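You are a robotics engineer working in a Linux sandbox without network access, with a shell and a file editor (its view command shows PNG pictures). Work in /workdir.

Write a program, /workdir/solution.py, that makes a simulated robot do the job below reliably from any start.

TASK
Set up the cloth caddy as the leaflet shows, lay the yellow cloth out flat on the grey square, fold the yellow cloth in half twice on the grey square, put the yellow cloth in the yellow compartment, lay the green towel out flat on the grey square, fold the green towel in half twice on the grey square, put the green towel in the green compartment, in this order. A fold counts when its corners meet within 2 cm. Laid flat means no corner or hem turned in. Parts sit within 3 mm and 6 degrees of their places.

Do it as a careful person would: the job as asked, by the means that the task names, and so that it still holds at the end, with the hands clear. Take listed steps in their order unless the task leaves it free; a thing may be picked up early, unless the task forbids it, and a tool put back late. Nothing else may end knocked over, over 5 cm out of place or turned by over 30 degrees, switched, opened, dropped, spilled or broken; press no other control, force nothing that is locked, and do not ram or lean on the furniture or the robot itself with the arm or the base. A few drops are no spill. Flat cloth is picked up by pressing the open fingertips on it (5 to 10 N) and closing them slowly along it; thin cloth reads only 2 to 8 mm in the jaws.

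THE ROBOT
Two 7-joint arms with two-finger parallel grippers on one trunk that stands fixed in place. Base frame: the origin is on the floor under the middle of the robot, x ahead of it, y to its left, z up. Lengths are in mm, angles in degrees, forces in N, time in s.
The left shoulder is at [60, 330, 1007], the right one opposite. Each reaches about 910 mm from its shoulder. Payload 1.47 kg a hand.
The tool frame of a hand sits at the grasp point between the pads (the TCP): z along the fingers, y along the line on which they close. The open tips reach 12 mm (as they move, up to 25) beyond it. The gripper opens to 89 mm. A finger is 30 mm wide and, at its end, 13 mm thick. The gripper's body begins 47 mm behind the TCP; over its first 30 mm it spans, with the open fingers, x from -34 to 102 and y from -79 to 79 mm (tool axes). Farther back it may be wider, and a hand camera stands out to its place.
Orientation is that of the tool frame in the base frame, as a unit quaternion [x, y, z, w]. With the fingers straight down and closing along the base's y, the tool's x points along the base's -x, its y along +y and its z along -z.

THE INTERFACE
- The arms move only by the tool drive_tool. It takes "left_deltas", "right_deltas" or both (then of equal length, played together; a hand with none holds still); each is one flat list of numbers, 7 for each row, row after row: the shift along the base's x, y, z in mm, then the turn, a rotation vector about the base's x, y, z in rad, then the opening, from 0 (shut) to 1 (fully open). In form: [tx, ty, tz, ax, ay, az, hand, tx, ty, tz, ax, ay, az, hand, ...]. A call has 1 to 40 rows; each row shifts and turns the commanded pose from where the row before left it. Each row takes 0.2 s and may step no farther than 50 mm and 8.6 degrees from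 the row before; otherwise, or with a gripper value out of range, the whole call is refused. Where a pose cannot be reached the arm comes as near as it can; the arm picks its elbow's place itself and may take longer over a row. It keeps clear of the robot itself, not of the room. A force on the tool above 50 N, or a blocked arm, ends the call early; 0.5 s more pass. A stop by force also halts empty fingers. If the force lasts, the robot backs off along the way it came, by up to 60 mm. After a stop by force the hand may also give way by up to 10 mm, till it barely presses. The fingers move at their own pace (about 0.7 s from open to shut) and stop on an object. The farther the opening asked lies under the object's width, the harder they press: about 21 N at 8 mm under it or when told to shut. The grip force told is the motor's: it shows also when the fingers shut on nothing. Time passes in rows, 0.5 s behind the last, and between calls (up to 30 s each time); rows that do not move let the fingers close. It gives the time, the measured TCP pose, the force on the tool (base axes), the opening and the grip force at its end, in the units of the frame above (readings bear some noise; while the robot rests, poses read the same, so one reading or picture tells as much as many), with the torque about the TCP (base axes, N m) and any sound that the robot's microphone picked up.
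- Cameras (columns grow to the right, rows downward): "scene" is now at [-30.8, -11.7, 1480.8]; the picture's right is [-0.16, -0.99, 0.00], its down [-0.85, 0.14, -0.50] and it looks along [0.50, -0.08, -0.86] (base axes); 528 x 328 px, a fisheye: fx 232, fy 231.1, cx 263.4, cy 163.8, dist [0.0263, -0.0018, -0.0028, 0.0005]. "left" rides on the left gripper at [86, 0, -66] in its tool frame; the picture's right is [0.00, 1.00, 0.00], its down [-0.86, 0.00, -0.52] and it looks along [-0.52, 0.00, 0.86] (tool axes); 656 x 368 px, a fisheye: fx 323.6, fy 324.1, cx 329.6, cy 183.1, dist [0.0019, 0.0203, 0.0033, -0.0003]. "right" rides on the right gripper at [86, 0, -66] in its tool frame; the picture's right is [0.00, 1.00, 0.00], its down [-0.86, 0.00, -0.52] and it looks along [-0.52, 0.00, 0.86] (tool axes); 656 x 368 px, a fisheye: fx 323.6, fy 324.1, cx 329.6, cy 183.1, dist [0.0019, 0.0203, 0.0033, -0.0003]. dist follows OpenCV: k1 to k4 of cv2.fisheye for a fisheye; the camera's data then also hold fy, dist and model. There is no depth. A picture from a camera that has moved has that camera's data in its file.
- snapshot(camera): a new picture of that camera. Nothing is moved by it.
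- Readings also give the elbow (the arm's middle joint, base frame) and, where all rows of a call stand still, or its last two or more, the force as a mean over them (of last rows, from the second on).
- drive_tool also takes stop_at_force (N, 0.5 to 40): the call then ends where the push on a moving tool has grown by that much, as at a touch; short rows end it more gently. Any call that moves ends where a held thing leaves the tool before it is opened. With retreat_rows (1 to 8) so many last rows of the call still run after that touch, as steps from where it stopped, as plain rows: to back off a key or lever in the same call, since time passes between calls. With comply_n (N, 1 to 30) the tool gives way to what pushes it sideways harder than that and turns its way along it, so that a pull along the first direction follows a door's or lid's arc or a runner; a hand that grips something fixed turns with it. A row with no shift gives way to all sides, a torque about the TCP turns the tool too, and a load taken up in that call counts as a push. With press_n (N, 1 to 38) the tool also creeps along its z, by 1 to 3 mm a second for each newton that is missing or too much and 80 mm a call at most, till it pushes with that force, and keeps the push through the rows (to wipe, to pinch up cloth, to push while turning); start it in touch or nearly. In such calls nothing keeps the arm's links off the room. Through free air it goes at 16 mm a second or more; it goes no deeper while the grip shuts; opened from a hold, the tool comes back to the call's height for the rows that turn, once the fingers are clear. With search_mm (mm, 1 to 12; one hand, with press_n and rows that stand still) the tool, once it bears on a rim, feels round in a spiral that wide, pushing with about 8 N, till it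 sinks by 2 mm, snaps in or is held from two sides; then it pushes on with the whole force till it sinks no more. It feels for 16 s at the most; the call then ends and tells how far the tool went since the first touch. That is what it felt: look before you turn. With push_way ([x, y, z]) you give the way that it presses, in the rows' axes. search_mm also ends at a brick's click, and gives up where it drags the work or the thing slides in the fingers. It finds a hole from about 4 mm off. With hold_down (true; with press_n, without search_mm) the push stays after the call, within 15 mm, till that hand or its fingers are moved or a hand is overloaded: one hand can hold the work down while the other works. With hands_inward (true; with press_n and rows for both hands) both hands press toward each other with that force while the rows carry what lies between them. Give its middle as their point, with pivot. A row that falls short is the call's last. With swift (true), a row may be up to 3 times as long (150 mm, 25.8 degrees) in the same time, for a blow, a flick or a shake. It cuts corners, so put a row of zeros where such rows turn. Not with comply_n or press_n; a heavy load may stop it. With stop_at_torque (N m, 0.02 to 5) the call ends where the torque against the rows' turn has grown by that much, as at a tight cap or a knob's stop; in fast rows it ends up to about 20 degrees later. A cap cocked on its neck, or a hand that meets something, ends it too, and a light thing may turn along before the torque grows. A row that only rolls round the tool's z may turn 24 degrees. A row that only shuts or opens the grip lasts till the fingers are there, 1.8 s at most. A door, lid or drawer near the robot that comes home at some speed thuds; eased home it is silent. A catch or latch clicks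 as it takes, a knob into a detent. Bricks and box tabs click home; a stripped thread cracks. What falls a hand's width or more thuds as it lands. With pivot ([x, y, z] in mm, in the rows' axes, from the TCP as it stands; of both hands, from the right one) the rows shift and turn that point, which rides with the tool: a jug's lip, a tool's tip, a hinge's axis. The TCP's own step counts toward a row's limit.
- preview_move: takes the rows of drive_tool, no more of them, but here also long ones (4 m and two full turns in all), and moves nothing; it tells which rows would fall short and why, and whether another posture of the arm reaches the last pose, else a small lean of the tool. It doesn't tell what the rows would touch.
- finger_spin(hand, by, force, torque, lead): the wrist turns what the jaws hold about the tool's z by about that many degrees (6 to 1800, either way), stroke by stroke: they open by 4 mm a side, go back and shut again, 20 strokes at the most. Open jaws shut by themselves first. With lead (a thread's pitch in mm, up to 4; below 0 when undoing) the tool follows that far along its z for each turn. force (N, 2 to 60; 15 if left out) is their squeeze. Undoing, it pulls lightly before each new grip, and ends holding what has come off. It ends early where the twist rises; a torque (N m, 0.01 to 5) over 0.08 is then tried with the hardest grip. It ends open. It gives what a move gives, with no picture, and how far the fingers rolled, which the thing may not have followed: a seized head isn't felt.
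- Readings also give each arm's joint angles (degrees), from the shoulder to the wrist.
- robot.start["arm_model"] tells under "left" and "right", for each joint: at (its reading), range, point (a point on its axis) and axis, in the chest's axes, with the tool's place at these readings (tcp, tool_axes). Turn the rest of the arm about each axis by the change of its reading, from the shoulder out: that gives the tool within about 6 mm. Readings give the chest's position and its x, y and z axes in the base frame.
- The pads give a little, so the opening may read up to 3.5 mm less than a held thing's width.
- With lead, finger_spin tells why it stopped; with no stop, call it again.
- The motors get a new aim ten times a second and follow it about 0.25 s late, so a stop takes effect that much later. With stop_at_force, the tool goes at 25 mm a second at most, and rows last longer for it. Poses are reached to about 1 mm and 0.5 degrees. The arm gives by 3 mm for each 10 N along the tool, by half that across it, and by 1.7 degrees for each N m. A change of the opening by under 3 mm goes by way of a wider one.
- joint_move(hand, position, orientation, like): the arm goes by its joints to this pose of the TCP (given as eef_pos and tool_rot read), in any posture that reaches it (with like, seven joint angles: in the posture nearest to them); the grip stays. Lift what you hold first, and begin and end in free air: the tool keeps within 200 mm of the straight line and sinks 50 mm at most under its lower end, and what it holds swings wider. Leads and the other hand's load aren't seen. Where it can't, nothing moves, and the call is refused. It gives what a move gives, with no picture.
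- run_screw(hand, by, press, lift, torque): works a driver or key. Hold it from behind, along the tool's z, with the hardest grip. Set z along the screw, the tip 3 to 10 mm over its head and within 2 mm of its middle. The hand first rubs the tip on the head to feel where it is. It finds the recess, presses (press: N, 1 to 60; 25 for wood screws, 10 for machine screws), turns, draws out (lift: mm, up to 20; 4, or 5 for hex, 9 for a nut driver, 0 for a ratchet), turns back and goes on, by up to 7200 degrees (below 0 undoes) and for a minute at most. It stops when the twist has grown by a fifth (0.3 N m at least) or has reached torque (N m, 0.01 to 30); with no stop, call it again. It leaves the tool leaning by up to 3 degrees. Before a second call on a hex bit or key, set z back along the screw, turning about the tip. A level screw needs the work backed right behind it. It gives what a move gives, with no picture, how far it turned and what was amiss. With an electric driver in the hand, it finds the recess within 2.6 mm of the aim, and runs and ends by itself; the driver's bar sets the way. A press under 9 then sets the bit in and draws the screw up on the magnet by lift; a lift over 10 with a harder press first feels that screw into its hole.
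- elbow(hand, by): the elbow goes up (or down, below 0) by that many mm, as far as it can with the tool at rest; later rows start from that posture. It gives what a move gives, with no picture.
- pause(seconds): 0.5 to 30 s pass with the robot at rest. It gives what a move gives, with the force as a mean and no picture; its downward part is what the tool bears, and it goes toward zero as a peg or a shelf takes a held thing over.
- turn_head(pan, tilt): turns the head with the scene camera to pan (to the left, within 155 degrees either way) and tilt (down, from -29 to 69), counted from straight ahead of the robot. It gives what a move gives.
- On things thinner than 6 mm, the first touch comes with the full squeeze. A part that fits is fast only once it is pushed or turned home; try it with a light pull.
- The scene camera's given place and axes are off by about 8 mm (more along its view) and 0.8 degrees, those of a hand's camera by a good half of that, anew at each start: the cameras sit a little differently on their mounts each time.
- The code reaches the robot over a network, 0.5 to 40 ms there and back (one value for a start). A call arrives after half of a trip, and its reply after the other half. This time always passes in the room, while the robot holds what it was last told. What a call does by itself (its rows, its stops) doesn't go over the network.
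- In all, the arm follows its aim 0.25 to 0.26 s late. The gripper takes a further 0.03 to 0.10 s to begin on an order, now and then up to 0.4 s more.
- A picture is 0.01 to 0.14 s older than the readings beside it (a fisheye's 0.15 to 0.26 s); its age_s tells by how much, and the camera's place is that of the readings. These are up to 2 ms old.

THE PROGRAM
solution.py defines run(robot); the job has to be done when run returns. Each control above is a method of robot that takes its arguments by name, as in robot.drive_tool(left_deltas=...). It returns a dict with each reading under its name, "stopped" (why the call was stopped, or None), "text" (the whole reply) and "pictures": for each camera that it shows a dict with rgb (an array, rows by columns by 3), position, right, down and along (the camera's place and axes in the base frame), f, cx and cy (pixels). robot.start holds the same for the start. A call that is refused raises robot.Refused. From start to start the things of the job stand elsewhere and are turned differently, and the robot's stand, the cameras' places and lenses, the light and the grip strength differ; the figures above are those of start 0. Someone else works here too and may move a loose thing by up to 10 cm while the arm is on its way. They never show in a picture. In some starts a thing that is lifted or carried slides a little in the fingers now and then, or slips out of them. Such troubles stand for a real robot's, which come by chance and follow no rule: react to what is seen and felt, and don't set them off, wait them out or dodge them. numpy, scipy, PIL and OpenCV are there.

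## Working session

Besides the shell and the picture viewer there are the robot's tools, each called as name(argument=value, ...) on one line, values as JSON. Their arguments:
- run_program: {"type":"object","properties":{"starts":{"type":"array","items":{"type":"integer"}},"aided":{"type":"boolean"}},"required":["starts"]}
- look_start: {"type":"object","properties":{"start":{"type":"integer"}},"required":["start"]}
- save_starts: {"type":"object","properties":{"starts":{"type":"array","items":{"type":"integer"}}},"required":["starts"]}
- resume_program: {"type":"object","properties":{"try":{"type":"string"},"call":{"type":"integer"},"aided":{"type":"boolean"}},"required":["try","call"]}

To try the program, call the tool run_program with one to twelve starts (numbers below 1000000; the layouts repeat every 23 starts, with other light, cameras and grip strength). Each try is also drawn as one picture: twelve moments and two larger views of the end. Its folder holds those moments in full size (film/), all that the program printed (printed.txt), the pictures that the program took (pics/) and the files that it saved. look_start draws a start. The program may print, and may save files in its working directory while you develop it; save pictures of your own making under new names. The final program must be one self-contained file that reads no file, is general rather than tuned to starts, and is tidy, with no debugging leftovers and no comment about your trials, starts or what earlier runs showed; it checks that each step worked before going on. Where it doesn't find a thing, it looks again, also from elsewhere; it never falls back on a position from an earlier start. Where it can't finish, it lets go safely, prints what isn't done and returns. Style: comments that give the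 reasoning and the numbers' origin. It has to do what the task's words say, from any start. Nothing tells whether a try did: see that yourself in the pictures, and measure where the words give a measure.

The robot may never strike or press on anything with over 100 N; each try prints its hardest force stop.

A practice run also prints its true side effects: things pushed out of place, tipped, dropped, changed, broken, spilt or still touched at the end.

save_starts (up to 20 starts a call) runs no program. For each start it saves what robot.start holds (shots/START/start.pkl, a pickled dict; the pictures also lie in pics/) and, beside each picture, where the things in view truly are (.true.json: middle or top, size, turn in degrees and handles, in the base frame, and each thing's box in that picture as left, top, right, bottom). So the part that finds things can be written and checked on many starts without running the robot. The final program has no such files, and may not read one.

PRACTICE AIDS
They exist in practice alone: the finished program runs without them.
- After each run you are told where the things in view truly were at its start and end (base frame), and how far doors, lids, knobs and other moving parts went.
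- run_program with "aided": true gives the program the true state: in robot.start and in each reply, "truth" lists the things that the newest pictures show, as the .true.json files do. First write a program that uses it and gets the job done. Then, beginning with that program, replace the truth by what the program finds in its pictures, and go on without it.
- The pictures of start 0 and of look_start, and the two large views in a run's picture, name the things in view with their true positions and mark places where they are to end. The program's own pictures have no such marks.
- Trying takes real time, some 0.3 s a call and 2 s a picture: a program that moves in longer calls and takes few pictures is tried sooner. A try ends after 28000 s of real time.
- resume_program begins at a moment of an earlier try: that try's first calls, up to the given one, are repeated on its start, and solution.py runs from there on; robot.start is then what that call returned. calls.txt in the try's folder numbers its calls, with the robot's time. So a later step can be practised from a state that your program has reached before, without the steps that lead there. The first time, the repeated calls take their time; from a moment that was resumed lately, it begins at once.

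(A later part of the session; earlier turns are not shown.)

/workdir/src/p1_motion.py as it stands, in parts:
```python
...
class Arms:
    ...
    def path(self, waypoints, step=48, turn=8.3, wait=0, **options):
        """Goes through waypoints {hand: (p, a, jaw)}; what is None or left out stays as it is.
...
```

run_program(starts=[100,101,102,103,104,105,106,107,108,139,143,144], aided=true)

```text
start 100: the program ran to its end; ended at 165 s after 87 calls; force stops 0; side effects: none; picture: runs/034_start100/film.png
truly, at the start (base frame, mm): divider middle [676.0, -542.0, 770.0], turned -35.0 degrees; yellow marker peg middle [492.0, -607.0, 761.0], turned 112.0 degrees; green marker peg middle [433.0, -541.0, 761.0], turned -164.0 degrees; yellow cloth middle [534.0, 263.0, 756.0]; grey square top [605.0, -55.0, 740.0], turned -90.0 degrees; yellow compartment top [526.0, -350.0, 744.0], turned -90.0 degrees; green towel middle [775.0, 284.0, 759.0]; green compartment top [714.0, -350.0, 744.0], turned -90.0 degrees; cloth caddy middle [620.0, -363.0, 762.0], turned -90.0 degrees; marker holder middle [525.0, -530.0, 749.0], turned -90.0 degrees
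truly, at the end (base frame, mm): divider middle [531.0, -15.0, 742.0], turned 0.0 degrees; yellow marker peg middle [492.0, -607.0, 761.0], turned 112.0 degrees; green marker peg middle [433.0, -541.0, 761.0], turned -164.0 degrees; yellow cloth middle [534.0, 263.0, 756.0]; grey square top [605.0, -55.0, 740.0], turned -90.0 degrees; yellow compartment top [526.0, -350.0, 744.0], turned -90.0 degrees; green towel middle [775.0, 284.0, 759.0]; green compartment top [714.0, -350.0, 744.0], turned -90.0 degrees; cloth caddy middle [620.0, -363.0, 762.0], turned -90.0 degrees; leaflet middle [935.0, -159.0, 873.0], turned -91.0 degrees; marker holder middle [525.0, -530.0, 749.0], turned -90.0 degrees
FAILED the divider was not found

start 101: the program ran to its end; ended at 274 s after 153 calls; force stops 0; side effects: cc yellow marker on the floor; picture: runs/034_start101/film.png
truly, at the start (base frame, mm): divider middle [689.0, -580.0, 770.0], turned -16.0 degrees; yellow marker peg middle [627.0, -501.0, 761.0], turned 3.0 degrees; green marker peg middle [596.0, -656.0, 761.0], turned 7.0 degrees; yellow cloth middle [510.0, 189.0, 757.0]; grey square top [605.0, -55.0, 740.0], turned -90.0 degrees; yellow compartment top [526.0, -350.0, 744.0], turned -90.0 degrees; green towel middle [804.0, 281.0, 759.0]; green compartment top [714.0, -350.0, 744.0], turned -90.0 degrees; marker holder middle [525.0, -530.0, 749.0], turned -90.0 degrees
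truly, at the end (base frame, mm): divider middle [620.0, -351.0, 769.0], turned 90.0 degrees; green marker peg middle [596.0, -656.0, 761.0], turned 7.0 degrees; yellow cloth middle [510.0, 189.0, 757.0]; grey square top [605.0, -55.0, 740.0], turned -90.0 degrees; yellow compartment top [526.0, -350.0, 744.0], turned -90.0 degrees; green towel middle [804.0, 281.0, 759.0]; green compartment top [714.0, -350.0, 744.0], turned -90.0 degrees; cloth caddy middle [620.0, -363.0, 762.0], turned -90.0 degrees; leaflet middle [930.0, -128.0, 873.0], turned -88.0 degrees; marker holder middle [525.0, -530.0, 749.0], turned -90.0 degrees
FAILED the yellow peg was not found

start 102: the program ran to its end; ended at 140 s after 79 calls; force stops 0; side effects: none; picture: runs/034_start102/film.png
truly, at the start (base frame, mm): divider middle [727.0, -517.0, 770.0], turned 10.0 degrees; yellow marker peg middle [438.0, -609.0, 761.0], turned 63.0 degrees; green marker peg middle [572.0, -627.0, 761.0], turned 49.0 degrees; yellow cloth middle [558.0, 264.0, 755.0]; grey square top [605.0, -55.0, 740.0], turned -90.0 degrees; yellow compartment top [526.0, -350.0, 744.0], turned -90.0 degrees; green towel middle [789.0, 248.0, 757.0]; green compartment top [714.0, -350.0, 744.0], turned -90.0 degrees; marker holder middle [525.0, -530.0, 749.0], turned -90.0 degrees
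truly, at the end (base frame, mm): divider middle [724.0, -514.0, 770.0], turned 10.0 degrees; yellow marker peg middle [438.0, -609.0, 761.0], turned 63.0 degrees; green marker peg middle [572.0, -627.0, 761.0], turned 49.0 degrees; yellow cloth middle [558.0, 264.0, 755.0]; grey square top [605.0, -55.0, 740.0], turned -90.0 degrees; yellow compartment top [526.0, -350.0, 744.0], turned -90.0 degrees; green towel middle [789.0, 248.0, 757.0]; green compartment top [714.0, -350.0, 744.0], turned -90.0 degrees; cloth caddy middle [620.0, -363.0, 762.0], turned -90.0 degrees; leaflet middle [948.0, -58.0, 873.0], turned -89.0 degrees; marker holder middle [525.0, -530.0, 749.0], turned -90.0 degrees; slotted rest middle [726.0, -517.0, 748.0], turned 10.0 degrees
FAILED the divider was not found

start 103: the program ran to its end; ended at 127 s after 66 calls; force stops 0; side effects: none; picture: runs/034_start103/film.png
truly, at the start (base frame, mm): divider middle [693.0, -579.0, 770.0], turned 14.0 degrees; yellow marker peg middle [484.0, -670.0, 761.0], turned -122.0 degrees; green marker peg middle [580.0, -684.0, 761.0], turned -147.0 degrees; yellow cloth middle [537.0, 225.0, 757.0]; grey square top [605.0, -105.0, 740.0], turned -90.0 degrees; yellow compartment top [526.0, -400.0, 744.0], turned -90.0 degrees; green towel middle [754.0, 216.0, 758.0]; green compartment top [714.0, -400.0, 744.0], turned -90.0 degrees; cloth caddy middle [620.0, -413.0, 762.0], turned -90.0 degrees; marker holder middle [525.0, -580.0, 749.0], turned -90.0 degrees; slotted rest middle [693.0, -579.0, 748.0], turned 14.0 degrees
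truly, at the end (base frame, mm): divider middle [616.0, -164.0, 765.0], turned 63.0 degrees; yellow marker peg middle [484.0, -670.0, 761.0], turned -122.0 degrees; yellow cloth middle [537.0, 225.0, 757.0]; grey square top [605.0, -105.0, 740.0], turned -90.0 degrees; yellow compartment top [526.0, -400.0, 744.0], turned -90.0 degrees; green towel middle [754.0, 216.0, 758.0]; green compartment top [714.0, -400.0, 744.0], turned -90.0 degrees; cloth caddy middle [620.0, -413.0, 762.0], turned -90.0 degrees
FAILED the divider was not found

start 104: the program ran to its end; ended at 209 s after 120 calls; force stops 0; side effects: none; picture: runs/034_start104/film.png
truly, at the start (base frame, mm): divider middle [689.0, -578.0, 770.0], turned 22.0 degrees; yellow marker peg middle [672.0, -680.0, 761.0], turned -18.0 degrees; green marker peg middle [442.0, -687.0, 761.0], turned -9.0 degrees; yellow cloth middle [517.0, 226.0, 758.0]; grey square top [605.0, -105.0, 740.0], turned -90.0 degrees; yellow compartment top [526.0, -400.0, 744.0], turned -90.0 degrees; green towel middle [783.0, 243.0, 757.0]; green compartment top [714.0, -400.0, 744.0], turned -90.0 degrees; marker holder middle [525.0, -580.0, 749.0], turned -90.0 degrees
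truly, at the end (base frame, mm): divider middle [536.0, -66.0, 742.0], turned 0.0 degrees; yellow marker peg middle [679.0, -682.0, 751.0], turned 25.0 degrees; yellow cloth middle [517.0, 226.0, 758.0]; grey square top [605.0, -105.0, 740.0], turned -90.0 degrees; yellow compartment top [526.0, -400.0, 744.0], turned -90.0 degrees; green towel middle [783.0, 243.0, 757.0]; green compartment top [714.0, -400.0, 744.0], turned -90.0 degrees; cloth caddy middle [620.0, -413.0, 762.0], turned -90.0 degrees; leaflet middle [945.0, -222.0, 873.0], turned -94.0 degrees; marker holder middle [525.0, -580.0, 749.0], turned -90.0 degrees; slotted rest middle [689.0, -578.0, 748.0], turned 23.0 degrees
FAILED the divider was not found

start 105: the program ran to its end; ended at 221 s after 121 calls; force stops 0; side effects: none; picture: runs/034_start105/film.png
truly, at the start (base frame, mm): divider middle [713.0, -573.0, 770.0], turned -13.0 degrees; yellow marker peg middle [518.0, -596.0, 761.0], turned -78.0 degrees; green marker peg middle [495.0, -646.0, 761.0], turned -156.0 degrees; yellow cloth middle [514.0, 198.0, 756.0]; grey square top [605.0, -55.0, 740.0], turned -90.0 degrees; yellow compartment top [526.0, -350.0, 744.0], turned -90.0 degrees; green towel middle [725.0, 200.0, 759.0]; green compartment top [714.0, -350.0, 744.0], turned -90.0 degrees; marker holder middle [525.0, -530.0, 749.0], turned -90.0 degrees
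truly, at the end (base frame, mm): divider middle [620.0, -351.0, 769.0], turned 90.0 degrees; yellow marker peg middle [518.0, -596.0, 761.0], turned -78.0 degrees; green marker peg middle [567.0, -164.0, 761.0], turned 25.0 degrees; yellow cloth middle [514.0, 198.0, 756.0]; grey square top [605.0, -55.0, 740.0], turned -90.0 degrees; yellow compartment top [526.0, -350.0, 744.0], turned -90.0 degrees; green towel middle [725.0, 200.0, 759.0]; green compartment top [714.0, -350.0, 744.0], turned -90.0 degrees; cloth caddy middle [620.0, -363.0, 762.0], turned -90.0 degrees; leaflet middle [953.0, -120.0, 873.0], turned -94.0 degrees; marker holder middle [525.0, -530.0, 749.0], turned -90.0 degrees
FAILED the green peg was not found

start 106: the program ran to its end; ended at 182 s after 95 calls; force stops 0; side effects: none; picture: runs/034_start106/film.png
truly, at the start (base frame, mm): divider middle [706.0, -513.0, 770.0], turned 1.0 degrees; yellow marker peg middle [438.0, -621.0, 761.0], turned 113.0 degrees; green marker peg middle [658.0, -603.0, 761.0], turned 148.0 degrees; yellow cloth middle [521.0, 224.0, 755.0]; grey square top [605.0, -55.0, 740.0], turned -90.0 degrees; yellow compartment top [526.0, -350.0, 744.0], turned -90.0 degrees; green towel middle [791.0, 263.0, 761.0]; green compartment top [714.0, -350.0, 744.0], turned -90.0 degrees; cloth caddy middle [620.0, -363.0, 762.0], turned -90.0 degrees
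truly, at the end (base frame, mm): divider middle [531.0, -16.0, 742.0], turned 1.0 degrees; yellow marker peg middle [438.0, -621.0, 761.0], turned 113.0 degrees; green marker peg middle [658.0, -603.0, 761.0], turned 148.0 degrees; yellow cloth middle [521.0, 224.0, 755.0]; grey square top [605.0, -55.0, 740.0], turned -90.0 degrees; yellow compartment top [526.0, -350.0, 744.0], turned -90.0 degrees; green towel middle [791.0, 263.0, 761.0]; green compartment top [714.0, -350.0, 744.0], turned -90.0 degrees; cloth caddy middle [620.0, -363.0, 762.0], turned -90.0 degrees; leaflet middle [942.0, -123.0, 873.0], turned -94.0 degrees; marker holder middle [525.0, -530.0, 749.0], turned -90.0 degrees; slotted rest middle [706.0, -514.0, 748.0], turned 1.0 degrees
FAILED the divider was not found

start 107: the program ran to its end; ended at 370 s after 216 calls; force stops 0; side effects: cc yellow marker is still touched; picture: runs/034_start107/film.png
truly, at the start (base frame, mm): divider middle [680.0, -446.0, 770.0], turned -6.0 degrees; yellow marker peg middle [539.0, -537.0, 761.0], turned -168.0 degrees; green marker peg middle [458.0, -406.0, 751.0], turned 28.0 degrees; yellow cloth middle [540.0, 296.0, 756.0]; grey square top [605.0, 45.0, 740.0], turned -90.0 degrees; yellow compartment top [526.0, -250.0, 744.0], turned -90.0 degrees; green towel middle [791.0, 350.0, 759.0]; green compartment top [714.0, -250.0, 744.0], turned -90.0 degrees; marker holder middle [480.0, -465.0, 749.0], turned -69.0 degrees
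truly, at the end (base frame, mm): divider middle [620.0, -251.0, 769.0], turned 90.0 degrees; yellow marker peg middle [505.0, -55.0, 751.0], turned 122.0 degrees; green marker peg middle [458.0, -406.0, 751.0], turned 28.0 degrees; yellow cloth middle [540.0, 296.0, 756.0]; grey square top [605.0, 45.0, 740.0], turned -90.0 degrees; yellow compartment top [526.0, -250.0, 744.0], turned -90.0 degrees; green towel middle [791.0, 350.0, 759.0]; green compartment top [714.0, -250.0, 744.0], turned -90.0 degrees; cloth caddy middle [620.0, -263.0, 762.0], turned -90.0 degrees; marker holder middle [480.0, -465.0, 749.0], turned -69.0 degrees
FAILED capped

start 108: the program ran to its end; ended at 216 s after 118 calls; force stops 0; side effects: none; picture: runs/034_start108/film.png
truly, at the start (base frame, mm): divider middle [684.0, -427.0, 770.0], turned -26.0 degrees; yellow marker peg middle [521.0, -526.0, 761.0], turned -6.0 degrees; green marker peg middle [577.0, -564.0, 761.0], turned -50.0 degrees; yellow cloth middle [541.0, 349.0, 756.0]; grey square top [605.0, 45.0, 740.0], turned -90.0 degrees; yellow compartment top [526.0, -250.0, 744.0], turned -90.0 degrees; green towel middle [797.0, 365.0, 758.0]; green compartment top [714.0, -250.0, 744.0], turned -90.0 degrees; cloth caddy middle [620.0, -263.0, 762.0], turned -90.0 degrees; marker holder middle [525.0, -430.0, 749.0], turned -90.0 degrees; slotted rest middle [684.0, -427.0, 748.0], turned -26.0 degrees; leaflet middle [935.0, -89.0, 873.0], turned -93.0 degrees
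truly, at the end (base frame, mm): divider middle [620.0, -251.0, 769.0], turned 90.0 degrees; yellow marker peg middle [505.0, -291.0, 755.0], turned -9.0 degrees; green marker peg middle [577.0, -564.0, 761.0], turned -50.0 degrees; yellow cloth middle [541.0, 349.0, 756.0]; grey square top [605.0, 45.0, 740.0], turned -90.0 degrees; yellow compartment top [526.0, -250.0, 744.0], turned -90.0 degrees; green towel middle [797.0, 365.0, 758.0]; green compartment top [714.0, -250.0, 744.0], turned -90.0 degrees; cloth caddy middle [620.0, -263.0, 762.0], turned -90.0 degrees; leaflet middle [935.0, -89.0, 873.0], turned -93.0 degrees; marker holder middle [525.0, -430.0, 749.0], turned -90.0 degrees; slotted rest middle [684.0, -428.0, 748.0], turned -26.0 degrees
FAILED the yellow peg was not found

start 139: the program ran to its end; ended at 121 s after 60 calls; force stops 0; side effects: none; picture: runs/034_start139/film.png
truly, at the start (base frame, mm): divider middle [724.0, -602.0, 770.0], turned -1.0 degrees; yellow marker peg middle [625.0, -657.0, 761.0], turned -112.0 degrees; green marker peg middle [431.0, -628.0, 761.0], turned -150.0 degrees; yellow cloth middle [537.0, 207.0, 757.0]; grey square top [605.0, -105.0, 740.0], turned -90.0 degrees; yellow compartment top [526.0, -400.0, 744.0], turned -90.0 degrees; green towel middle [773.0, 208.0, 758.0]; green compartment top [714.0, -400.0, 744.0], turned -90.0 degrees; marker holder middle [525.0, -580.0, 749.0], turned -90.0 degrees
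truly, at the end (base frame, mm): divider middle [586.0, -103.0, 765.0], turned -3.0 degrees; yellow marker peg middle [625.0, -657.0, 761.0], turned -112.0 degrees; green marker peg middle [431.0, -628.0, 761.0], turned -150.0 degrees; yellow cloth middle [537.0, 207.0, 757.0]; grey square top [605.0, -105.0, 740.0], turned -90.0 degrees; yellow compartment top [526.0, -400.0, 744.0], turned -90.0 degrees; green towel middle [773.0, 208.0, 758.0]; green compartment top [714.0, -400.0, 744.0], turned -90.0 degrees; cloth caddy middle [620.0, -413.0, 762.0], turned -90.0 degrees; leaflet middle [941.0, -176.0, 873.0], turned -91.0 degrees; marker holder middle [525.0, -580.0, 749.0], turned -90.0 degrees
FAILED the divider was not found

start 143: the program ran to its end; ended at 164 s after 83 calls; force stops 0; side effects: none; picture: runs/034_start143/film.png
truly, at the start (base frame, mm): divider middle [776.0, -426.0, 770.0], turned -3.0 degrees; yellow marker peg middle [614.0, -488.0, 751.0], turned -170.0 degrees; green marker peg middle [729.0, -565.0, 761.0], turned 67.0 degrees; yellow cloth middle [552.0, 352.0, 759.0]; grey square top [605.0, 45.0, 740.0], turned -90.0 degrees; yellow compartment top [526.0, -250.0, 744.0], turned -90.0 degrees; green towel middle [785.0, 368.0, 760.0]; green compartment top [714.0, -250.0, 744.0], turned -90.0 degrees; marker holder middle [575.0, -426.0, 749.0], turned -75.0 degrees
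truly, at the end (base frame, mm): divider middle [532.0, 80.0, 742.0], turned 0.0 degrees; yellow marker peg middle [614.0, -488.0, 751.0], turned -170.0 degrees; green marker peg middle [729.0, -565.0, 761.0], turned 67.0 degrees; yellow cloth middle [552.0, 352.0, 759.0]; grey square top [605.0, 45.0, 740.0], turned -90.0 degrees; yellow compartment top [526.0, -250.0, 744.0], turned -90.0 degrees; green towel middle [785.0, 368.0, 760.0]; green compartment top [714.0, -250.0, 744.0], turned -90.0 degrees; cloth caddy middle [620.0, -263.0, 762.0], turned -90.0 degrees; leaflet middle [930.0, -32.0, 873.0], turned -88.0 degrees; marker holder middle [575.0, -426.0, 749.0], turned -75.0 degrees
FAILED the divider was not found

start 144: the program ran to its end; ended at 351 s after 204 calls; force stops 0; side effects: none; picture: runs/034_start144/film.png
truly, at the start (base frame, mm): divider middle [684.0, -604.0, 770.0], turned 28.0 degrees; yellow marker peg middle [536.0, -552.0, 751.0], turned 172.0 degrees; green marker peg middle [498.0, -684.0, 761.0], turned 165.0 degrees; yellow cloth middle [538.0, 152.0, 756.0]; grey square top [605.0, -105.0, 740.0], turned -90.0 degrees; yellow compartment top [526.0, -400.0, 744.0], turned -90.0 degrees; green towel middle [792.0, 206.0, 758.0]; green compartment top [714.0, -400.0, 744.0], turned -90.0 degrees; marker holder middle [502.0, -590.0, 749.0], turned -103.0 degrees
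truly, at the end (base frame, mm): divider middle [619.0, -409.0, 769.0], turned 90.0 degrees; yellow marker peg middle [549.0, -515.0, 777.0], turned 78.0 degrees; green marker peg middle [498.0, -684.0, 761.0], turned 165.0 degrees; yellow cloth middle [538.0, 152.0, 756.0]; grey square top [605.0, -105.0, 740.0], turned -90.0 degrees; yellow compartment top [526.0, -408.0, 744.0], turned -90.0 degrees; green towel middle [792.0, 206.0, 758.0]; green compartment top [714.0, -409.0, 744.0], turned -90.0 degrees; marker holder middle [502.0, -590.0, 749.0], turned -103.0 degrees; cloth caddy middle [620.0, -421.0, 762.0], turned -90.0 degrees; slotted rest middle [682.0, -601.0, 748.0], turned 29.0 degrees
```

```bash
cd /workdir; for s in 100 101 102 103 104 105 106 107 108 139 143 144; do echo == $s; sed -n '/DROPPED/,$p' runs/034_start$s/log.txt | grep -vE "^caddy|feel|SOUND|TRUTH" | cut -c1-135 | sed 's/; the commanded.*//' | awk '/^  (dip|level |down|grip|plumb|searched)/{printf "%s ", substr($1,1,1) ($3=="False"?"F":""); next} {print}' | head -32; done
```

```text
== 100
DROPPED mid 86.8
face 0.51 [611.8, -537.1, 15.3, 22.0, 5.3, -11.9] 2
face 0.5 [610.3, -536.6, 7.2, 22.6, 8.0, -7.6] 2
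face 0.42 [611.4, -542.4, 11.8, 20.4, 3.8, 5.9] 5
face 0.76 [612.4, -539.7, 15.0, 21.1, 3.0, 17.0] 1
  pinch divider right [612.4, -539.7, 15.0] [201.1, 0.0, 0.0] depth 15.01 49.5 [612.1, -539.7, 24.6] [-0.5, 0.1, 0.1]
  laid divider [531.8, -16.0, 24.0] 49.5
divider 0.7 [564.7, 87.7] 183.5 3.5 180.0
FAILED the divider was not found
END 165.0
== 101
DROPPED square 90.2
divider 0.86 [636.3, -43.4] 174.4 5.22 71.57
divider 0.86 [636.9, -41.2] 172.66 3.99 71.74
g d lF lF lF lF lF lF   levelled [1.8, -0.5, 24.6] [-2.6, 0.3, 10.4] [0.04, 0.12, -0.04]
divider 0.7 [622.1, -351.4] 175.5 4.5 180.0
g d l d DIVIDER done 221.6
peg yellow 0.26 [625.7, -502.7, 42.0] [-0.0, -0.0, -1.0] [0.26, 0.35, 1.14, 2.09, 1.2, 2.16]
peg yellow 0.16 [626.3, -502.4, 42.0] [-0.0, -0.0, -1.0] [0.16, 0.88, 1.51, 1.5, 1.51, 1.49]
g DROPPED peg yellow socket 249.2
FAILED the yellow peg was not found
END 274.4
== 102
DROPPED rest 93.9
divider 0.7 [724.4, -516.6] 177.1 19.71 10.58
divider 0.7 [723.8, -513.2] 177.1 12.66 10.51
divider 0.7 [723.8, -512.6] 177.1 11.56 10.56
divider 0.7 [723.5, -512.9] 176.52 11.75 10.55
divider 0.7 [723.4, -512.8] 176.61 11.51 10.56
divider 0.7 [721.8, -504.0] 177.28 13.09 10.47
divider 0.7 [723.2, -511.9] 177.01 10.18 10.51
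divider 0.7 [723.5, -512.9] 177.01 11.47 10.71
divider 0.7 [723.8, -512.8] 176.73 11.67 10.62
divider 0.7 [723.8, -512.7] 176.73 11.72 10.77
FAILED the divider was not found
END 139.5
== 103
DROPPED square 93.3
divider 0.86 [616.2, -164.7] 174.86 5.12 63.2
divider 0.7 [474.2, -83.7] 177.0 3.5 90.0
FAILED the divider was not found
END 126.7
== 104
DROPPED rest 92.5
face 0.51 [698.0, -623.9, 3.1, 22.4, 0.2, 6.3] 3
face 0.55 [697.9, -622.8, 2.9, 22.3, 1.1, -10.3] 2
  pinch divider right [697.9, -622.8, 2.9] [202.3, 0.0, 0.0] depth -9.0 64.1 [697.6, -622.4, 36.3] [-1.2, 0.2, 2.4]
  pinch divider right [730.3, -609.5, 2.2] [202.3, 5.6, 2.3] depth -10.99 63.9 [727.9, -611.3, 37.5] [0.2, -0.5, 2.7]
  pinch divider right [665.5, -636.1, 3.6] [202.3, 0.0, 0.0] depth -34.15 63.7 [666.7, -637.0, 62.1] [0.3, 1.2, 2.7]
  pinch divider right [753.4, -600.0, 1.8] [202.3, 11.1, 4.6] depth -12.86 64.0 [748.3, -602.3, 38.5] [0.3, -0.3, 2.6]
  pinch divider right [642.4, -645.5, 4.0] [202.3, 0.0, 0.0] depth -33.68 63.8 [643.0, -645.0, 62.1] [-0.8, 0.9, 2.3]
  drag divider [697.9, -622.8, 2.9] [0.4, -0.9]
face 0.45 [708.1, -649.8, 3.1, 22.9, -0.6, 3.1] 7
face 0.52 [708.4, -649.4, 3.1, 22.7, -0.2, 5.3] 7
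  pinch divider right [708.4, -649.4, 3.1] [202.7, 5.5, 2.3] depth 5.88 49.9 [706.4, -650.1, 24.4] [-0.3, 0.9, 7.3]
  laid divider [534.1, -66.7, 24.8] 49.9
divider 0.7 [571.2, 38.8] 169.0 3.0 180.0
FAILED the divider was not found
END 209.4
== 105
DROPPED square 90.6
divider 0.86 [627.5, -24.0] 173.09 4.21 74.9
divider 0.86 [627.5, -20.7] 172.12 3.62 74.93
g d l d DIVIDER done 169.3
peg green 0.27 [490.5, -648.3, 0.0] [0.0, 0.0, 1.0] [0.56, 0.27, 1.05, 2.32, 1.03, 2.27]
peg green 0.33 [496.0, -645.8, 42.0] [-0.0, -0.0, -1.0] [0.33, 0.59, 1.48, 1.55, 1.46, 1.56]
g DROPPED peg green head 196.4
peg green 1.81 [566.1, -165.1, 0.0] [0.0, 0.0, 1.0] [1.98, 1.81, 2.87, 2.82, 3.01, 2.45]
FAILED the green peg was not found
END 221.2
== 106
DROPPED in 88.5
face 0.72 [609.6, -380.9, 0.0, 170.4, -3.8, 2.8] 3
face 0.46 [609.8, -385.7, 3.9, 168.0, -1.8, -11.4] 10
  pinch divider right [609.8, -385.7, 3.9] [168.0, 0.0, -0.0] depth 3.65 50.1 [611.6, -384.0, 27.1] [-1.3, -1.5, 8.1]
   STOP 59 stopped in row 4 (right hand): the held thing left the tool
  pinch divider right [575.6, -378.4, 5.0] [168.0, 0.0, -0.0] depth 4.53 50.8 [576.4, -379.4, 27.1] [0.8, -0.2, 4.1]
  laid divider [498.2, -15.3, 24.9] 50.2
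face 0.38 [530.7, -14.9, 3.9, 0.6, 0.2, 7.7] 7
  pinch divider left [595.7, -14.2, 4.0] [180.6, 0.0, 0.0] depth 7.7 49.8 [593.8, -14.5, 23.3] [-0.6, 1.9, 6.6]
   STOP 79 stopped in row 4 (left hand): the held thing left the tool
divider 0.7 [559.0, 90.7] 183.5 3.5 180.0
FAILED the divider was not found
END 182.3
== 107
DROPPED in 85.9
face 0.32 [690.9, -262.1, -0.3, 176.7, -2.4, 3.7] 7
face 0.45 [692.8, -267.0, 4.6, 175.2, -3.3, 5.5] 10
  pinch divider right [692.8, -267.0, 4.6] [175.2, 0.0, -0.0] depth 4.45 50.0 [694.2, -266.2, 27.4] [-1.7, -0.3, 8.1]
  laid divider [532.5, 84.5, 27.9] 50.0
face 0.19 [532.1, 83.3, 5.6, 0.3, 2.0, -1.0] 10
  pinch divider left [597.1, 83.6, 4.0] [180.3, 0.0, 0.0] depth 8.0 50.1 [599.9, 82.5, 23.4] [-1.8, 1.8, 8.6]
   STOP 75 stopped in row 4 (left hand): the held thing left the tool
face 0.35 [533.7, 82.3, 3.1, 0.4, 0.5, 6.6] 9
  pinch divider left [598.7, 82.8, 4.0] [180.4, 0.0, 0.0] depth 8.0 50.4 [598.3, 81.2, 23.4] [-1.4, 1.0, 6.6]
   STOP 84 stopped in row 4 (left hand): the held thing left the tool
face 0.44 [543.2, 81.9, 2.2, 2.2, 0.4, -8.0] 7
face 0.37 [542.9, 82.0, 1.9, 2.2, 1.0, -8.3] 8
  pinch divider left [607.8, 84.6, 4.0] [182.2, 0.0, 0.0] depth 8.0 50.0 [608.4, 85.1, 23.2] [-2.5, 1.2, 8.9]
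  handover [-65.7, 0.0, 20.9] 50.0 3.9 [-0.1, 0.9, 0.2] [0.0, 0.8, -0.6] [-2.2, 0.9, 0.0]
d l d DIVIDER done 235.5
peg yellow 0.21 [538.9, -537.3, 42.0] [-0.0, -0.0, -1.0] [0.21, 0.41, 1.09, 2.12, 1.07, 2.09]
peg yellow 0.21 [538.3, -538.3, 42.0] [-0.0, -0.0, -1.0] [0.21, 0.8, 1.51, 1.52, 1.51, 1.55]
g DROPPED peg yellow socket 261.8
peg yellow 0.32 [599.7, -590.5, 11.0] [-1.0, 0.1, 0.0] [3.91, 4.33, 0.32, 0.32, 2.12, 0.32]
peg yellow 0.3 [599.7, -591.2, 11.0] [-1.0, 0.1, 0.0] [3.38, 4.26, 0.3, 0.3, 2.19, 0.3]
g   set down [-0.3, 0.3, -0.7] 21.4 [1.2, 0.0, 1.4]
   SHORT 164 right [605.3, 43.2, 94.4] [84.4, -0.0, -0.0] [606.5, 41.5, 74.4] 0.26 [175.4, -84.6, -88.8, 68.5, -85.3, 93.0, 159.9]
peg yellow 0.43 [602.6, 25.3, 11.0] [0.1, 1.0, 0.0] [3.4, 4.24, 0.43, 0.43, 2.44, 0.43]
g    SHORT 173 right [509.6, -47.8, 118.7] [212.1, -27.1, -17.0] [513.2, -45.7, 117.2] 3.33 [175.5, -78.0, -92.3, 62.8, -62.2, 119.1, 29.
  set down [3.6, 2.1, 68.5] 21.8 [-0.3, -0.7, -0.4]
   SHORT 175 right [513.2, -45.7, 187.2] [213.8, -26.1, -14.6] [514.1, -47.2, 122.4] 0.14 [175.5, -76.5, -93.7, 62.6, -60.5, 118.7, 28.
peg yellow 1.11 [441.7, 13.7, 0.0] [0.0, 0.0, 1.0] [1.55, 1.11, 1.62, 1.72, 1.62, 2.12]
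peg yellow 0.07 [444.9, 10.1, 0.0] [0.0, 0.0, 1.0] [0.9, 0.07, 1.63, 1.67, 1.68, 1.66]
g   set down [-0.2, 0.1, 0.5] 22.0 [-0.8, -0.8, 2.6]
   SHORT 193 right [605.3, 43.2, 94.4] [214.4, 0.0, 0.0] [606.0, 41.8, 74.3] 0.3 [175.6, -82.4, -91.8, 68.6, -82.4, 91.2, 29.6]
peg yellow 0.07 [604.3, 41.2, 0.0] [0.0, 0.0, 1.0] [0.93, 0.07, 1.66, 1.64, 1.65, 1.65]
== 108
DROPPED in 88.3
divider 0.7 [663.2, -220.6] 176.94 18.43 162.64
divider 0.7 [665.9, -214.0] 176.34 5.79 162.56
divider 0.7 [665.8, -213.4] 176.49 4.39 162.6
g d l d DIVIDER done 163.2
peg yellow 0.1 [521.6, -525.3, 42.0] [-0.0, -0.0, -1.0] [0.1, 0.56, 0.99, 2.25, 0.99, 2.2]
peg yellow 0.16 [521.4, -525.7, 42.0] [-0.0, -0.0, -1.0] [0.16, 0.87, 1.49, 1.56, 1.49, 1.54]
g DROPPED peg yellow own 191.2
FAILED the yellow peg was not found
END 216.3
== 139
DROPPED square 90.8
FAILED the divider was not found
END 121.0
== 143
DROPPED look 92.0
face 0.32 [594.4, -306.0, 14.8, 89.0, 17.7, -4.4] 5
face 0.43 [597.3, -305.3, 28.4, 89.1, 14.3, -5.0] 3
  pinch divider right [597.3, -305.3, 28.4] [269.1, 0.0, 0.0] depth 15.81 49.6 [597.1, -304.4, 37.3] [-0.4, 0.3, 0.7]
  laid divider [530.4, 84.4, 26.3] 49.6
divider 0.7 [561.6, 186.9] 176.0 3.5 180.0
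FAILED the divider was not found
END 164.1
== 144
DROPPED square 91.8
divider 0.86 [625.1, -119.3] 175.08 4.28 26.41
divider 0.86 [624.5, -117.8] 173.74 4.02 26.57
g d lF lF lF lF lF lF   levelled [2.6, -1.3, 4.6] [-2.3, 1.3, 11.8] [0.02, 0.22, 0.01]
divider 0.7 [622.9, -400.3] 177.0 5.0 180.0
g dF d l d DIVIDER done 230.9
peg yellow 0.44 [538.2, -530.8, 11.0] [-0.1, -1.0, 0.0] [3.78, 4.18, 2.12, 0.44, 0.44, 0.45]
peg yellow 0.43 [538.6, -530.2, 11.0] [-0.1, -1.0, 0.0] [3.36, 4.18, 2.22, 4.6, 0.43, 4.59]
g DROPPED peg yellow head 261.0
peg yellow 0.47 [694.2, -210.1, 11.0] [1.0, 0.0, 0.0] [2.73, 3.21, 0.47, 4.64, 1.9, 0.47]
peg yellow 0.39 [693.0, -210.1, 11.0] [1.0, 0.0, 0.0] [3.35, 4.17, 0.39, 0.39, 2.29, 0.39]
g   set down [-1.3, -0.8, 0.1] 21.5 [0.1, 0.5, 1.2]
peg yellow 0.37 [492.3, -204.3, 42.0] [-0.0, -0.0, -1.0] [0.37, 0.54, 1.56, 1.51, 1.58, 1.55]
g p peg yellow 0.26 [548.0, -513.9, 58.0] [-0.0, -0.0, -1.0] [0.77, 1.82, 0.26, 1.49, 1.47, 1.49, 1.46]
PEG done 351.1
END 351.1
```

```bash
cd /workdir; cat > dev/c5.py <<'EOF'
import sys,pickle,glob,numpy as np,os
for run in sys.argv[1:]:
    t=run
    for f in sorted(glob.glob(f'/workdir/runs/{run}/snap_*.pkl'))[:45]:
        d=pickle.load(open(f,'rb'))
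        for h in ('right','left'):
            j=d['last'][h+'_joint angles']
            if abs(j[2])>50 or abs(j[4])>75: t+=f" {f[-13:-4].split('_')[0] if 0 else os.path.basename(f)[5:8]}{h[0]}({j[0]:.0f},{j[2]:.0f},{j[4]:.0f})"
    print(t)
EOF
python3 dev/c5.py 034_start107 034_start144 033_start147 033_start141 033_start140 033_start146 033_start145; sed -n '/DROPPED/,/levelled/p' runs/034_start144/log.txt | cut -c1-130;  sed -n '/DROPPED/,/levelled/p' runs/034_start101/log.txt | cut -c1-130; for s in 100 104 143 103 139 108 102; do ls runs/034_start$s | grep snap | tail -9 | tr '\n' ' ' | sed 's/snap_//g; s/.pkl//g'; echo; done
```

```text
034_start107 003r(41,-6,-82) 017r(48,-60,-4) 024r(175,-131,13) 025r(115,-97,-30) 026r(115,-96,-31) 027r(115,-97,-30) 028r(149,-142,-44) 029r(109,-138,-30) 030r(121,-113,-8) 031r(147,-140,-45) 032r(109,-140,-54) 033r(146,-89,-105) 034r(121,-85,-105) 035r(131,-84,-104) 036r(146,-90,-104) 037r(121,-84,-108)
034_start144 003r(28,-16,-118) 011l(-23,50,9) 014r(39,-78,27) 017r(40,-83,33) 019r(14,-54,15) 033r(30,-60,4)
033_start147 003r(65,-47,-110) 007r(67,-58,17) 014r(47,-93,45) 015r(33,-64,71) 018r(48,-92,43) 019r(50,-64,75) 021r(49,-65,-5) 022r(46,-79,23) 028l(-36,50,-29) 029l(-113,122,-39) 034r(-24,59,-13)
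033_start141 003r(91,-52,22) 004r(90,-79,35) 005r(60,-58,37) 006r(116,-95,19) 007r(126,-118,21) 008r(110,-131,24) 009r(110,-131,24) 010r(110,-131,24) 011r(110,-131,24) 012r(112,-132,23) 013r(120,-123,-3) 014r(140,-144,-46) 015r(122,-135,-54) 016r(108,-95,-34) 017r(109,-95,-33) 018r(110,-96,-34) 019r(139,-142,-46) 020r(101,-134,-19) 021r(112,-105,-21) 022r(62,-77,-5) 023r(46,-80,26) 024r(128,-147,55) 025r(139,-145,64)
033_start140 003r(103,-83,-60) 004r(165,-118,-31) 005r(141,-113,-48) 006r(126,-84,-40) 007r(109,-76,-48) 008r(65,-58,-37) 009r(65,-58,-37) 010r(65,-58,-37) 011r(66,-58,-38) 012r(66,-58,-38) 013r(109,-84,-48) 014r(124,-120,-58) 015r(100,-97,-57) 016r(110,-86,-46) 017r(110,-86,-46) 018r(128,-127,-54) 019r(145,-174,17) 020r(120,-124,-2) 021r(108,-123,-1) 022r(142,-147,-44) 023r(104,-142,-46) 024r(148,-124,-69) 025r(79,-69,-65) 026r(110,-99,-30) 027r(129,-143,-52) 028r(111,-131,24) 029r(111,-131,24) 032l(-116,122,-37)
033_start146 003r(96,-59,19) 004r(88,-77,33) 005r(58,-55,34) 006r(115,-93,15) 007r(125,-117,20) 008r(111,-131,24) 009r(111,-131,24) 010r(111,-131,24) 011r(111,-131,24) 012r(110,-131,24) 013r(122,-123,-6) 014r(141,-144,-46) 015r(122,-136,-56) 016r(110,-96,-34) 017r(110,-96,-33) 018r(140,-144,-46) 019r(101,-140,-36) 020r(111,-150,12) 021r(139,-112,-81) 022r(91,-80,-80) 023r(110,-93,-38) 024r(83,-107,-57) 025r(132,-132,-51) 026r(150,-175,15) 027r(116,-114,-11) 028r(144,-158,-33) 029r(124,-141,16) 030r(124,-141,16) 033l(-119,124,-35)
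033_start145 003r(71,-51,-110) 007r(67,-58,19) 014r(47,-93,45) 015r(36,-64,72) 018r(47,-92,43) 019r(32,-59,72) 021r(51,-62,18) 022r(46,-80,26) 023r(22,-50,32) 030l(-130,128,38) 031l(-126,127,-29)
DROPPED square 91.8
caddy [618.953, -399.745, 0.027, 1.001] 0.12 142
divider 0.86 [625.1, -119.3] 175.08 4.28 26.41
divider 0.86 [624.5, -117.8] 173.74 4.02 26.57
  grip 4.0 [0.7, 0.2, -0.2] [0.01, 0.01, -0.01] [-2.4, 0.4, -0.2]
caddy [619.129, -399.385, 0.033, 1.002] 0.11 139
  dip 0 True [2.7, 0.0, -8.3] [1.2, 2.3, 0.0] [0.0, 0.02, 0.05]
  level 0 False [2.0, -0.9, -2.9] [270.3, -0.3, 32.6] [-0.9, 2.6, 1.7] [0.32, 0.02, -0.02]
  level 0.6 False [-1.2, -6.3, -2.0] [270.4, 0.1, 32.3] [0.1, 0.0, 1.2] [0.17, 0.0, 0.05]
  level -0.6 False [1.2, -3.5, -1.2] [269.3, 0.2, 31.3] [-0.8, 0.4, 0.9] [0.13, -0.02, -0.01]
  level 0 False [-0.5, -3.1, -2.3] [270.1, 0.1, 32.0] [-0.2, 0.9, 0.0] [0.05, 0.01, -0.01]
  level 1.2 False [-2.1, -3.2, -1.6] [271.3, -0.9, 32.0] [-0.1, 0.1, 0.8] [0.14, -0.04, -0.02]
  level -1.2 False [2.8, -2.8, -1.7] [269.0, 0.5, 31.6] [0.3, -0.2, 1.0] [0.08, -0.05, -0.02]
  levelled [2.6, -1.3, 4.6] [-2.3, 1.3, 11.8] [0.02, 0.22, 0.01]
DROPPED peg yellow head 261.0
caddy [618.825, -407.599, -0.329, 1.001] 0.14 144
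peg yellow 0.47 [694.2, -210.1, 11.0] [1.0, 0.0, 0.0] [2.73, 3.21, 0.47, 4.64, 1.9, 0.47]
peg yellow 0.39 [693.0, -210.1, 11.0] [1.0, 0.0, 0.0] [3.35, 4.17, 0.39, 0.39, 2.29, 0.39]
  grip 21.5 [-1.0, -0.6, 0.2] [0.8, -0.6, -1.2]
  set down [-1.3, -0.8, 0.1] 21.5 [0.1, 0.5, 1.2]
peg yellow 0.37 [492.3, -204.3, 42.0] [-0.0, -0.0, -1.0] [0.37, 0.54, 1.56, 1.51, 1.58, 1.55]
  grip 21.5 [0.3, 0.2, -0.2] [-0.1, 2.8, -1.0]
  plumb [0.3, -0.2, -10.6] [-0.8, 1.3, 0.4]
caddy [618.977, -407.927, -0.341, 1.001] 0.09 144
peg yellow 0.26 [548.0, -513.9, 58.0] [-0.0, -0.0, -1.0] [0.77, 1.82, 0.26, 1.49, 1.47, 1.49, 1.46]
   feel [548.3, -514.5, 58.0] 57.9 [-5.9, 2.4, 12.0]
PEG done 351.1
END 351.1
DROPPED square 90.2
caddy [619.764, -350.665, 0.069, 1.007] 0.14 144
divider 0.86 [636.3, -43.4] 174.4 5.22 71.57
divider 0.86 [636.9, -41.2] 172.66 3.99 71.74
  grip 4.1 [-0.7, 0.1, 0.1] [-0.01, 0.02, 0.01] [-0.1, -0.3, 0.6]
caddy [619.505, -350.157, 0.058, 1.009] 0.16 139
  dip 0 True [0.5, -1.3, -5.6] [0.8, -0.4, 2.2] [0.16, -0.01, 0.0]
  level 0 False [0.6, -3.5, 1.2] [270.0, 0.2, 33.0] [0.5, 1.6, 1.3] [0.01, -0.06, 0.03]
  level 0.6 False [0.2, -3.9, 2.0] [270.7, -0.6, 33.6] [0.4, 3.5, 1.5] [0.06, -0.03, -0.03]
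  level -0.6 False [1.1, -3.7, 1.3] [269.5, 0.6, 33.2] [1.0, 1.1, 2.3] [-0.08, 0.0, 0.0]
  level 0 False [0.5, -3.3, 1.0] [270.3, -0.5, 33.9] [0.2, 0.7, 2.9] [0.13, 0.05, 0.0]
  level 1.2 False [-1.3, -4.1, 1.5] [271.3, -0.5, 33.7] [0.6, 1.9, 3.4] [0.01, -0.01, 0.01]
  level -1.2 False [1.3, -4.3, 1.7] [268.9, 0.7, 33.9] [1.1, 1.6, 1.5] [-0.12, -0.03, 0.03]
  levelled [1.8, -0.5, 24.6] [-2.6, 0.3, 10.4] [0.04, 0.12, -0.04]
DROPPED peg yellow socket 249.2
caddy [619.611, -350.665, -0.013, 1.008] 0.11 143
FAILED the yellow peg was not found
END 274.4
023_right 024_right 025_right 026_right 027_right 028_right 029_right 030_right 031_right 
022_right 023_right 024_right 025_right 026_right 027_right 028_right 029_right 030_right 
021_right 022_right 023_right 024_right 025_right 026_right 027_right 028_right 029_right 
017_right 018_right 019_right 020_right 021_right 022_right 023_right 024_right 025_right 
014_right 015_right 016_right 017_right 018_right 019_right 020_right 021_right 022_right 
026_right 027_right 028_right 029_right 030_right 031_right 032_right 033_right 034_right 
024_right 025_right 026_right 027_right 028_right 029_right 030_right 031_right 032_right 
```

```bash
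cd /workdir; python3 dev/c3.py 034_start100:24 034_start104:23 034_start143:22 034_start106:26 034_start103:23,24 034_start139:22 034_start108:27,28,32 034_start105:26,32 | cut -c1-150
```

```text
034_start100 24 [['face', 0.3, [531.0, -16.6, 1.0, 180.0, -0.1, -13.4], 8], ['divider', 0.7, [564.7, 87.7], 183.5, 3.5, 180.0]] [531.0, -15.0, 742.0]
034_start104 23 [['face', 0.3, [537.0, -65.6, 3.6, 180.2, -2.0, 9.3], 9], ['divider', 0.7, [571.2, 38.8], 169.0, 3.0, 180.0]] [536.0, -66.0, 742.0]
034_start143 22 [['face', 0.4, [532.3, 79.3, 1.8, 180.3, -2.8, -9.2], 7], ['divider', 0.7, [561.6, 186.9], 176.0, 3.5, 180.0]] [532.0, 80.0, 742.0]
034_start106 26 [] [531.0, -16.0, 742.0]
034_start103 23 [['divider', 0.9, [616.2, -164.7], 174.9, 5.1, 63.2]] [616.0, -164.0, 765.0]
034_start103 24 [['divider', 0.7, [474.2, -83.7], 177.0, 3.5, 90.0]] [616.0, -164.0, 765.0]
034_start139 22 [] [586.0, -103.0, 765.0]
034_start108 27 [] [620.0, -251.0, 769.0]
034_start108 28 [['divider', 0.9, [620.6, -250.3], 176.5, 3.0, 90.0]] [620.0, -251.0, 769.0]
034_start108 32 [['divider', 0.9, [620.1, -251.3], 177.0, 3.0, 90.0]] [620.0, -251.0, 769.0]
034_start105 26 [['divider', 0.9, [620.3, -350.8], 176.0, 3.0, 90.0]] [620.0, -351.0, 769.0]
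034_start105 32 [] [620.0, -351.0, 769.0]
```

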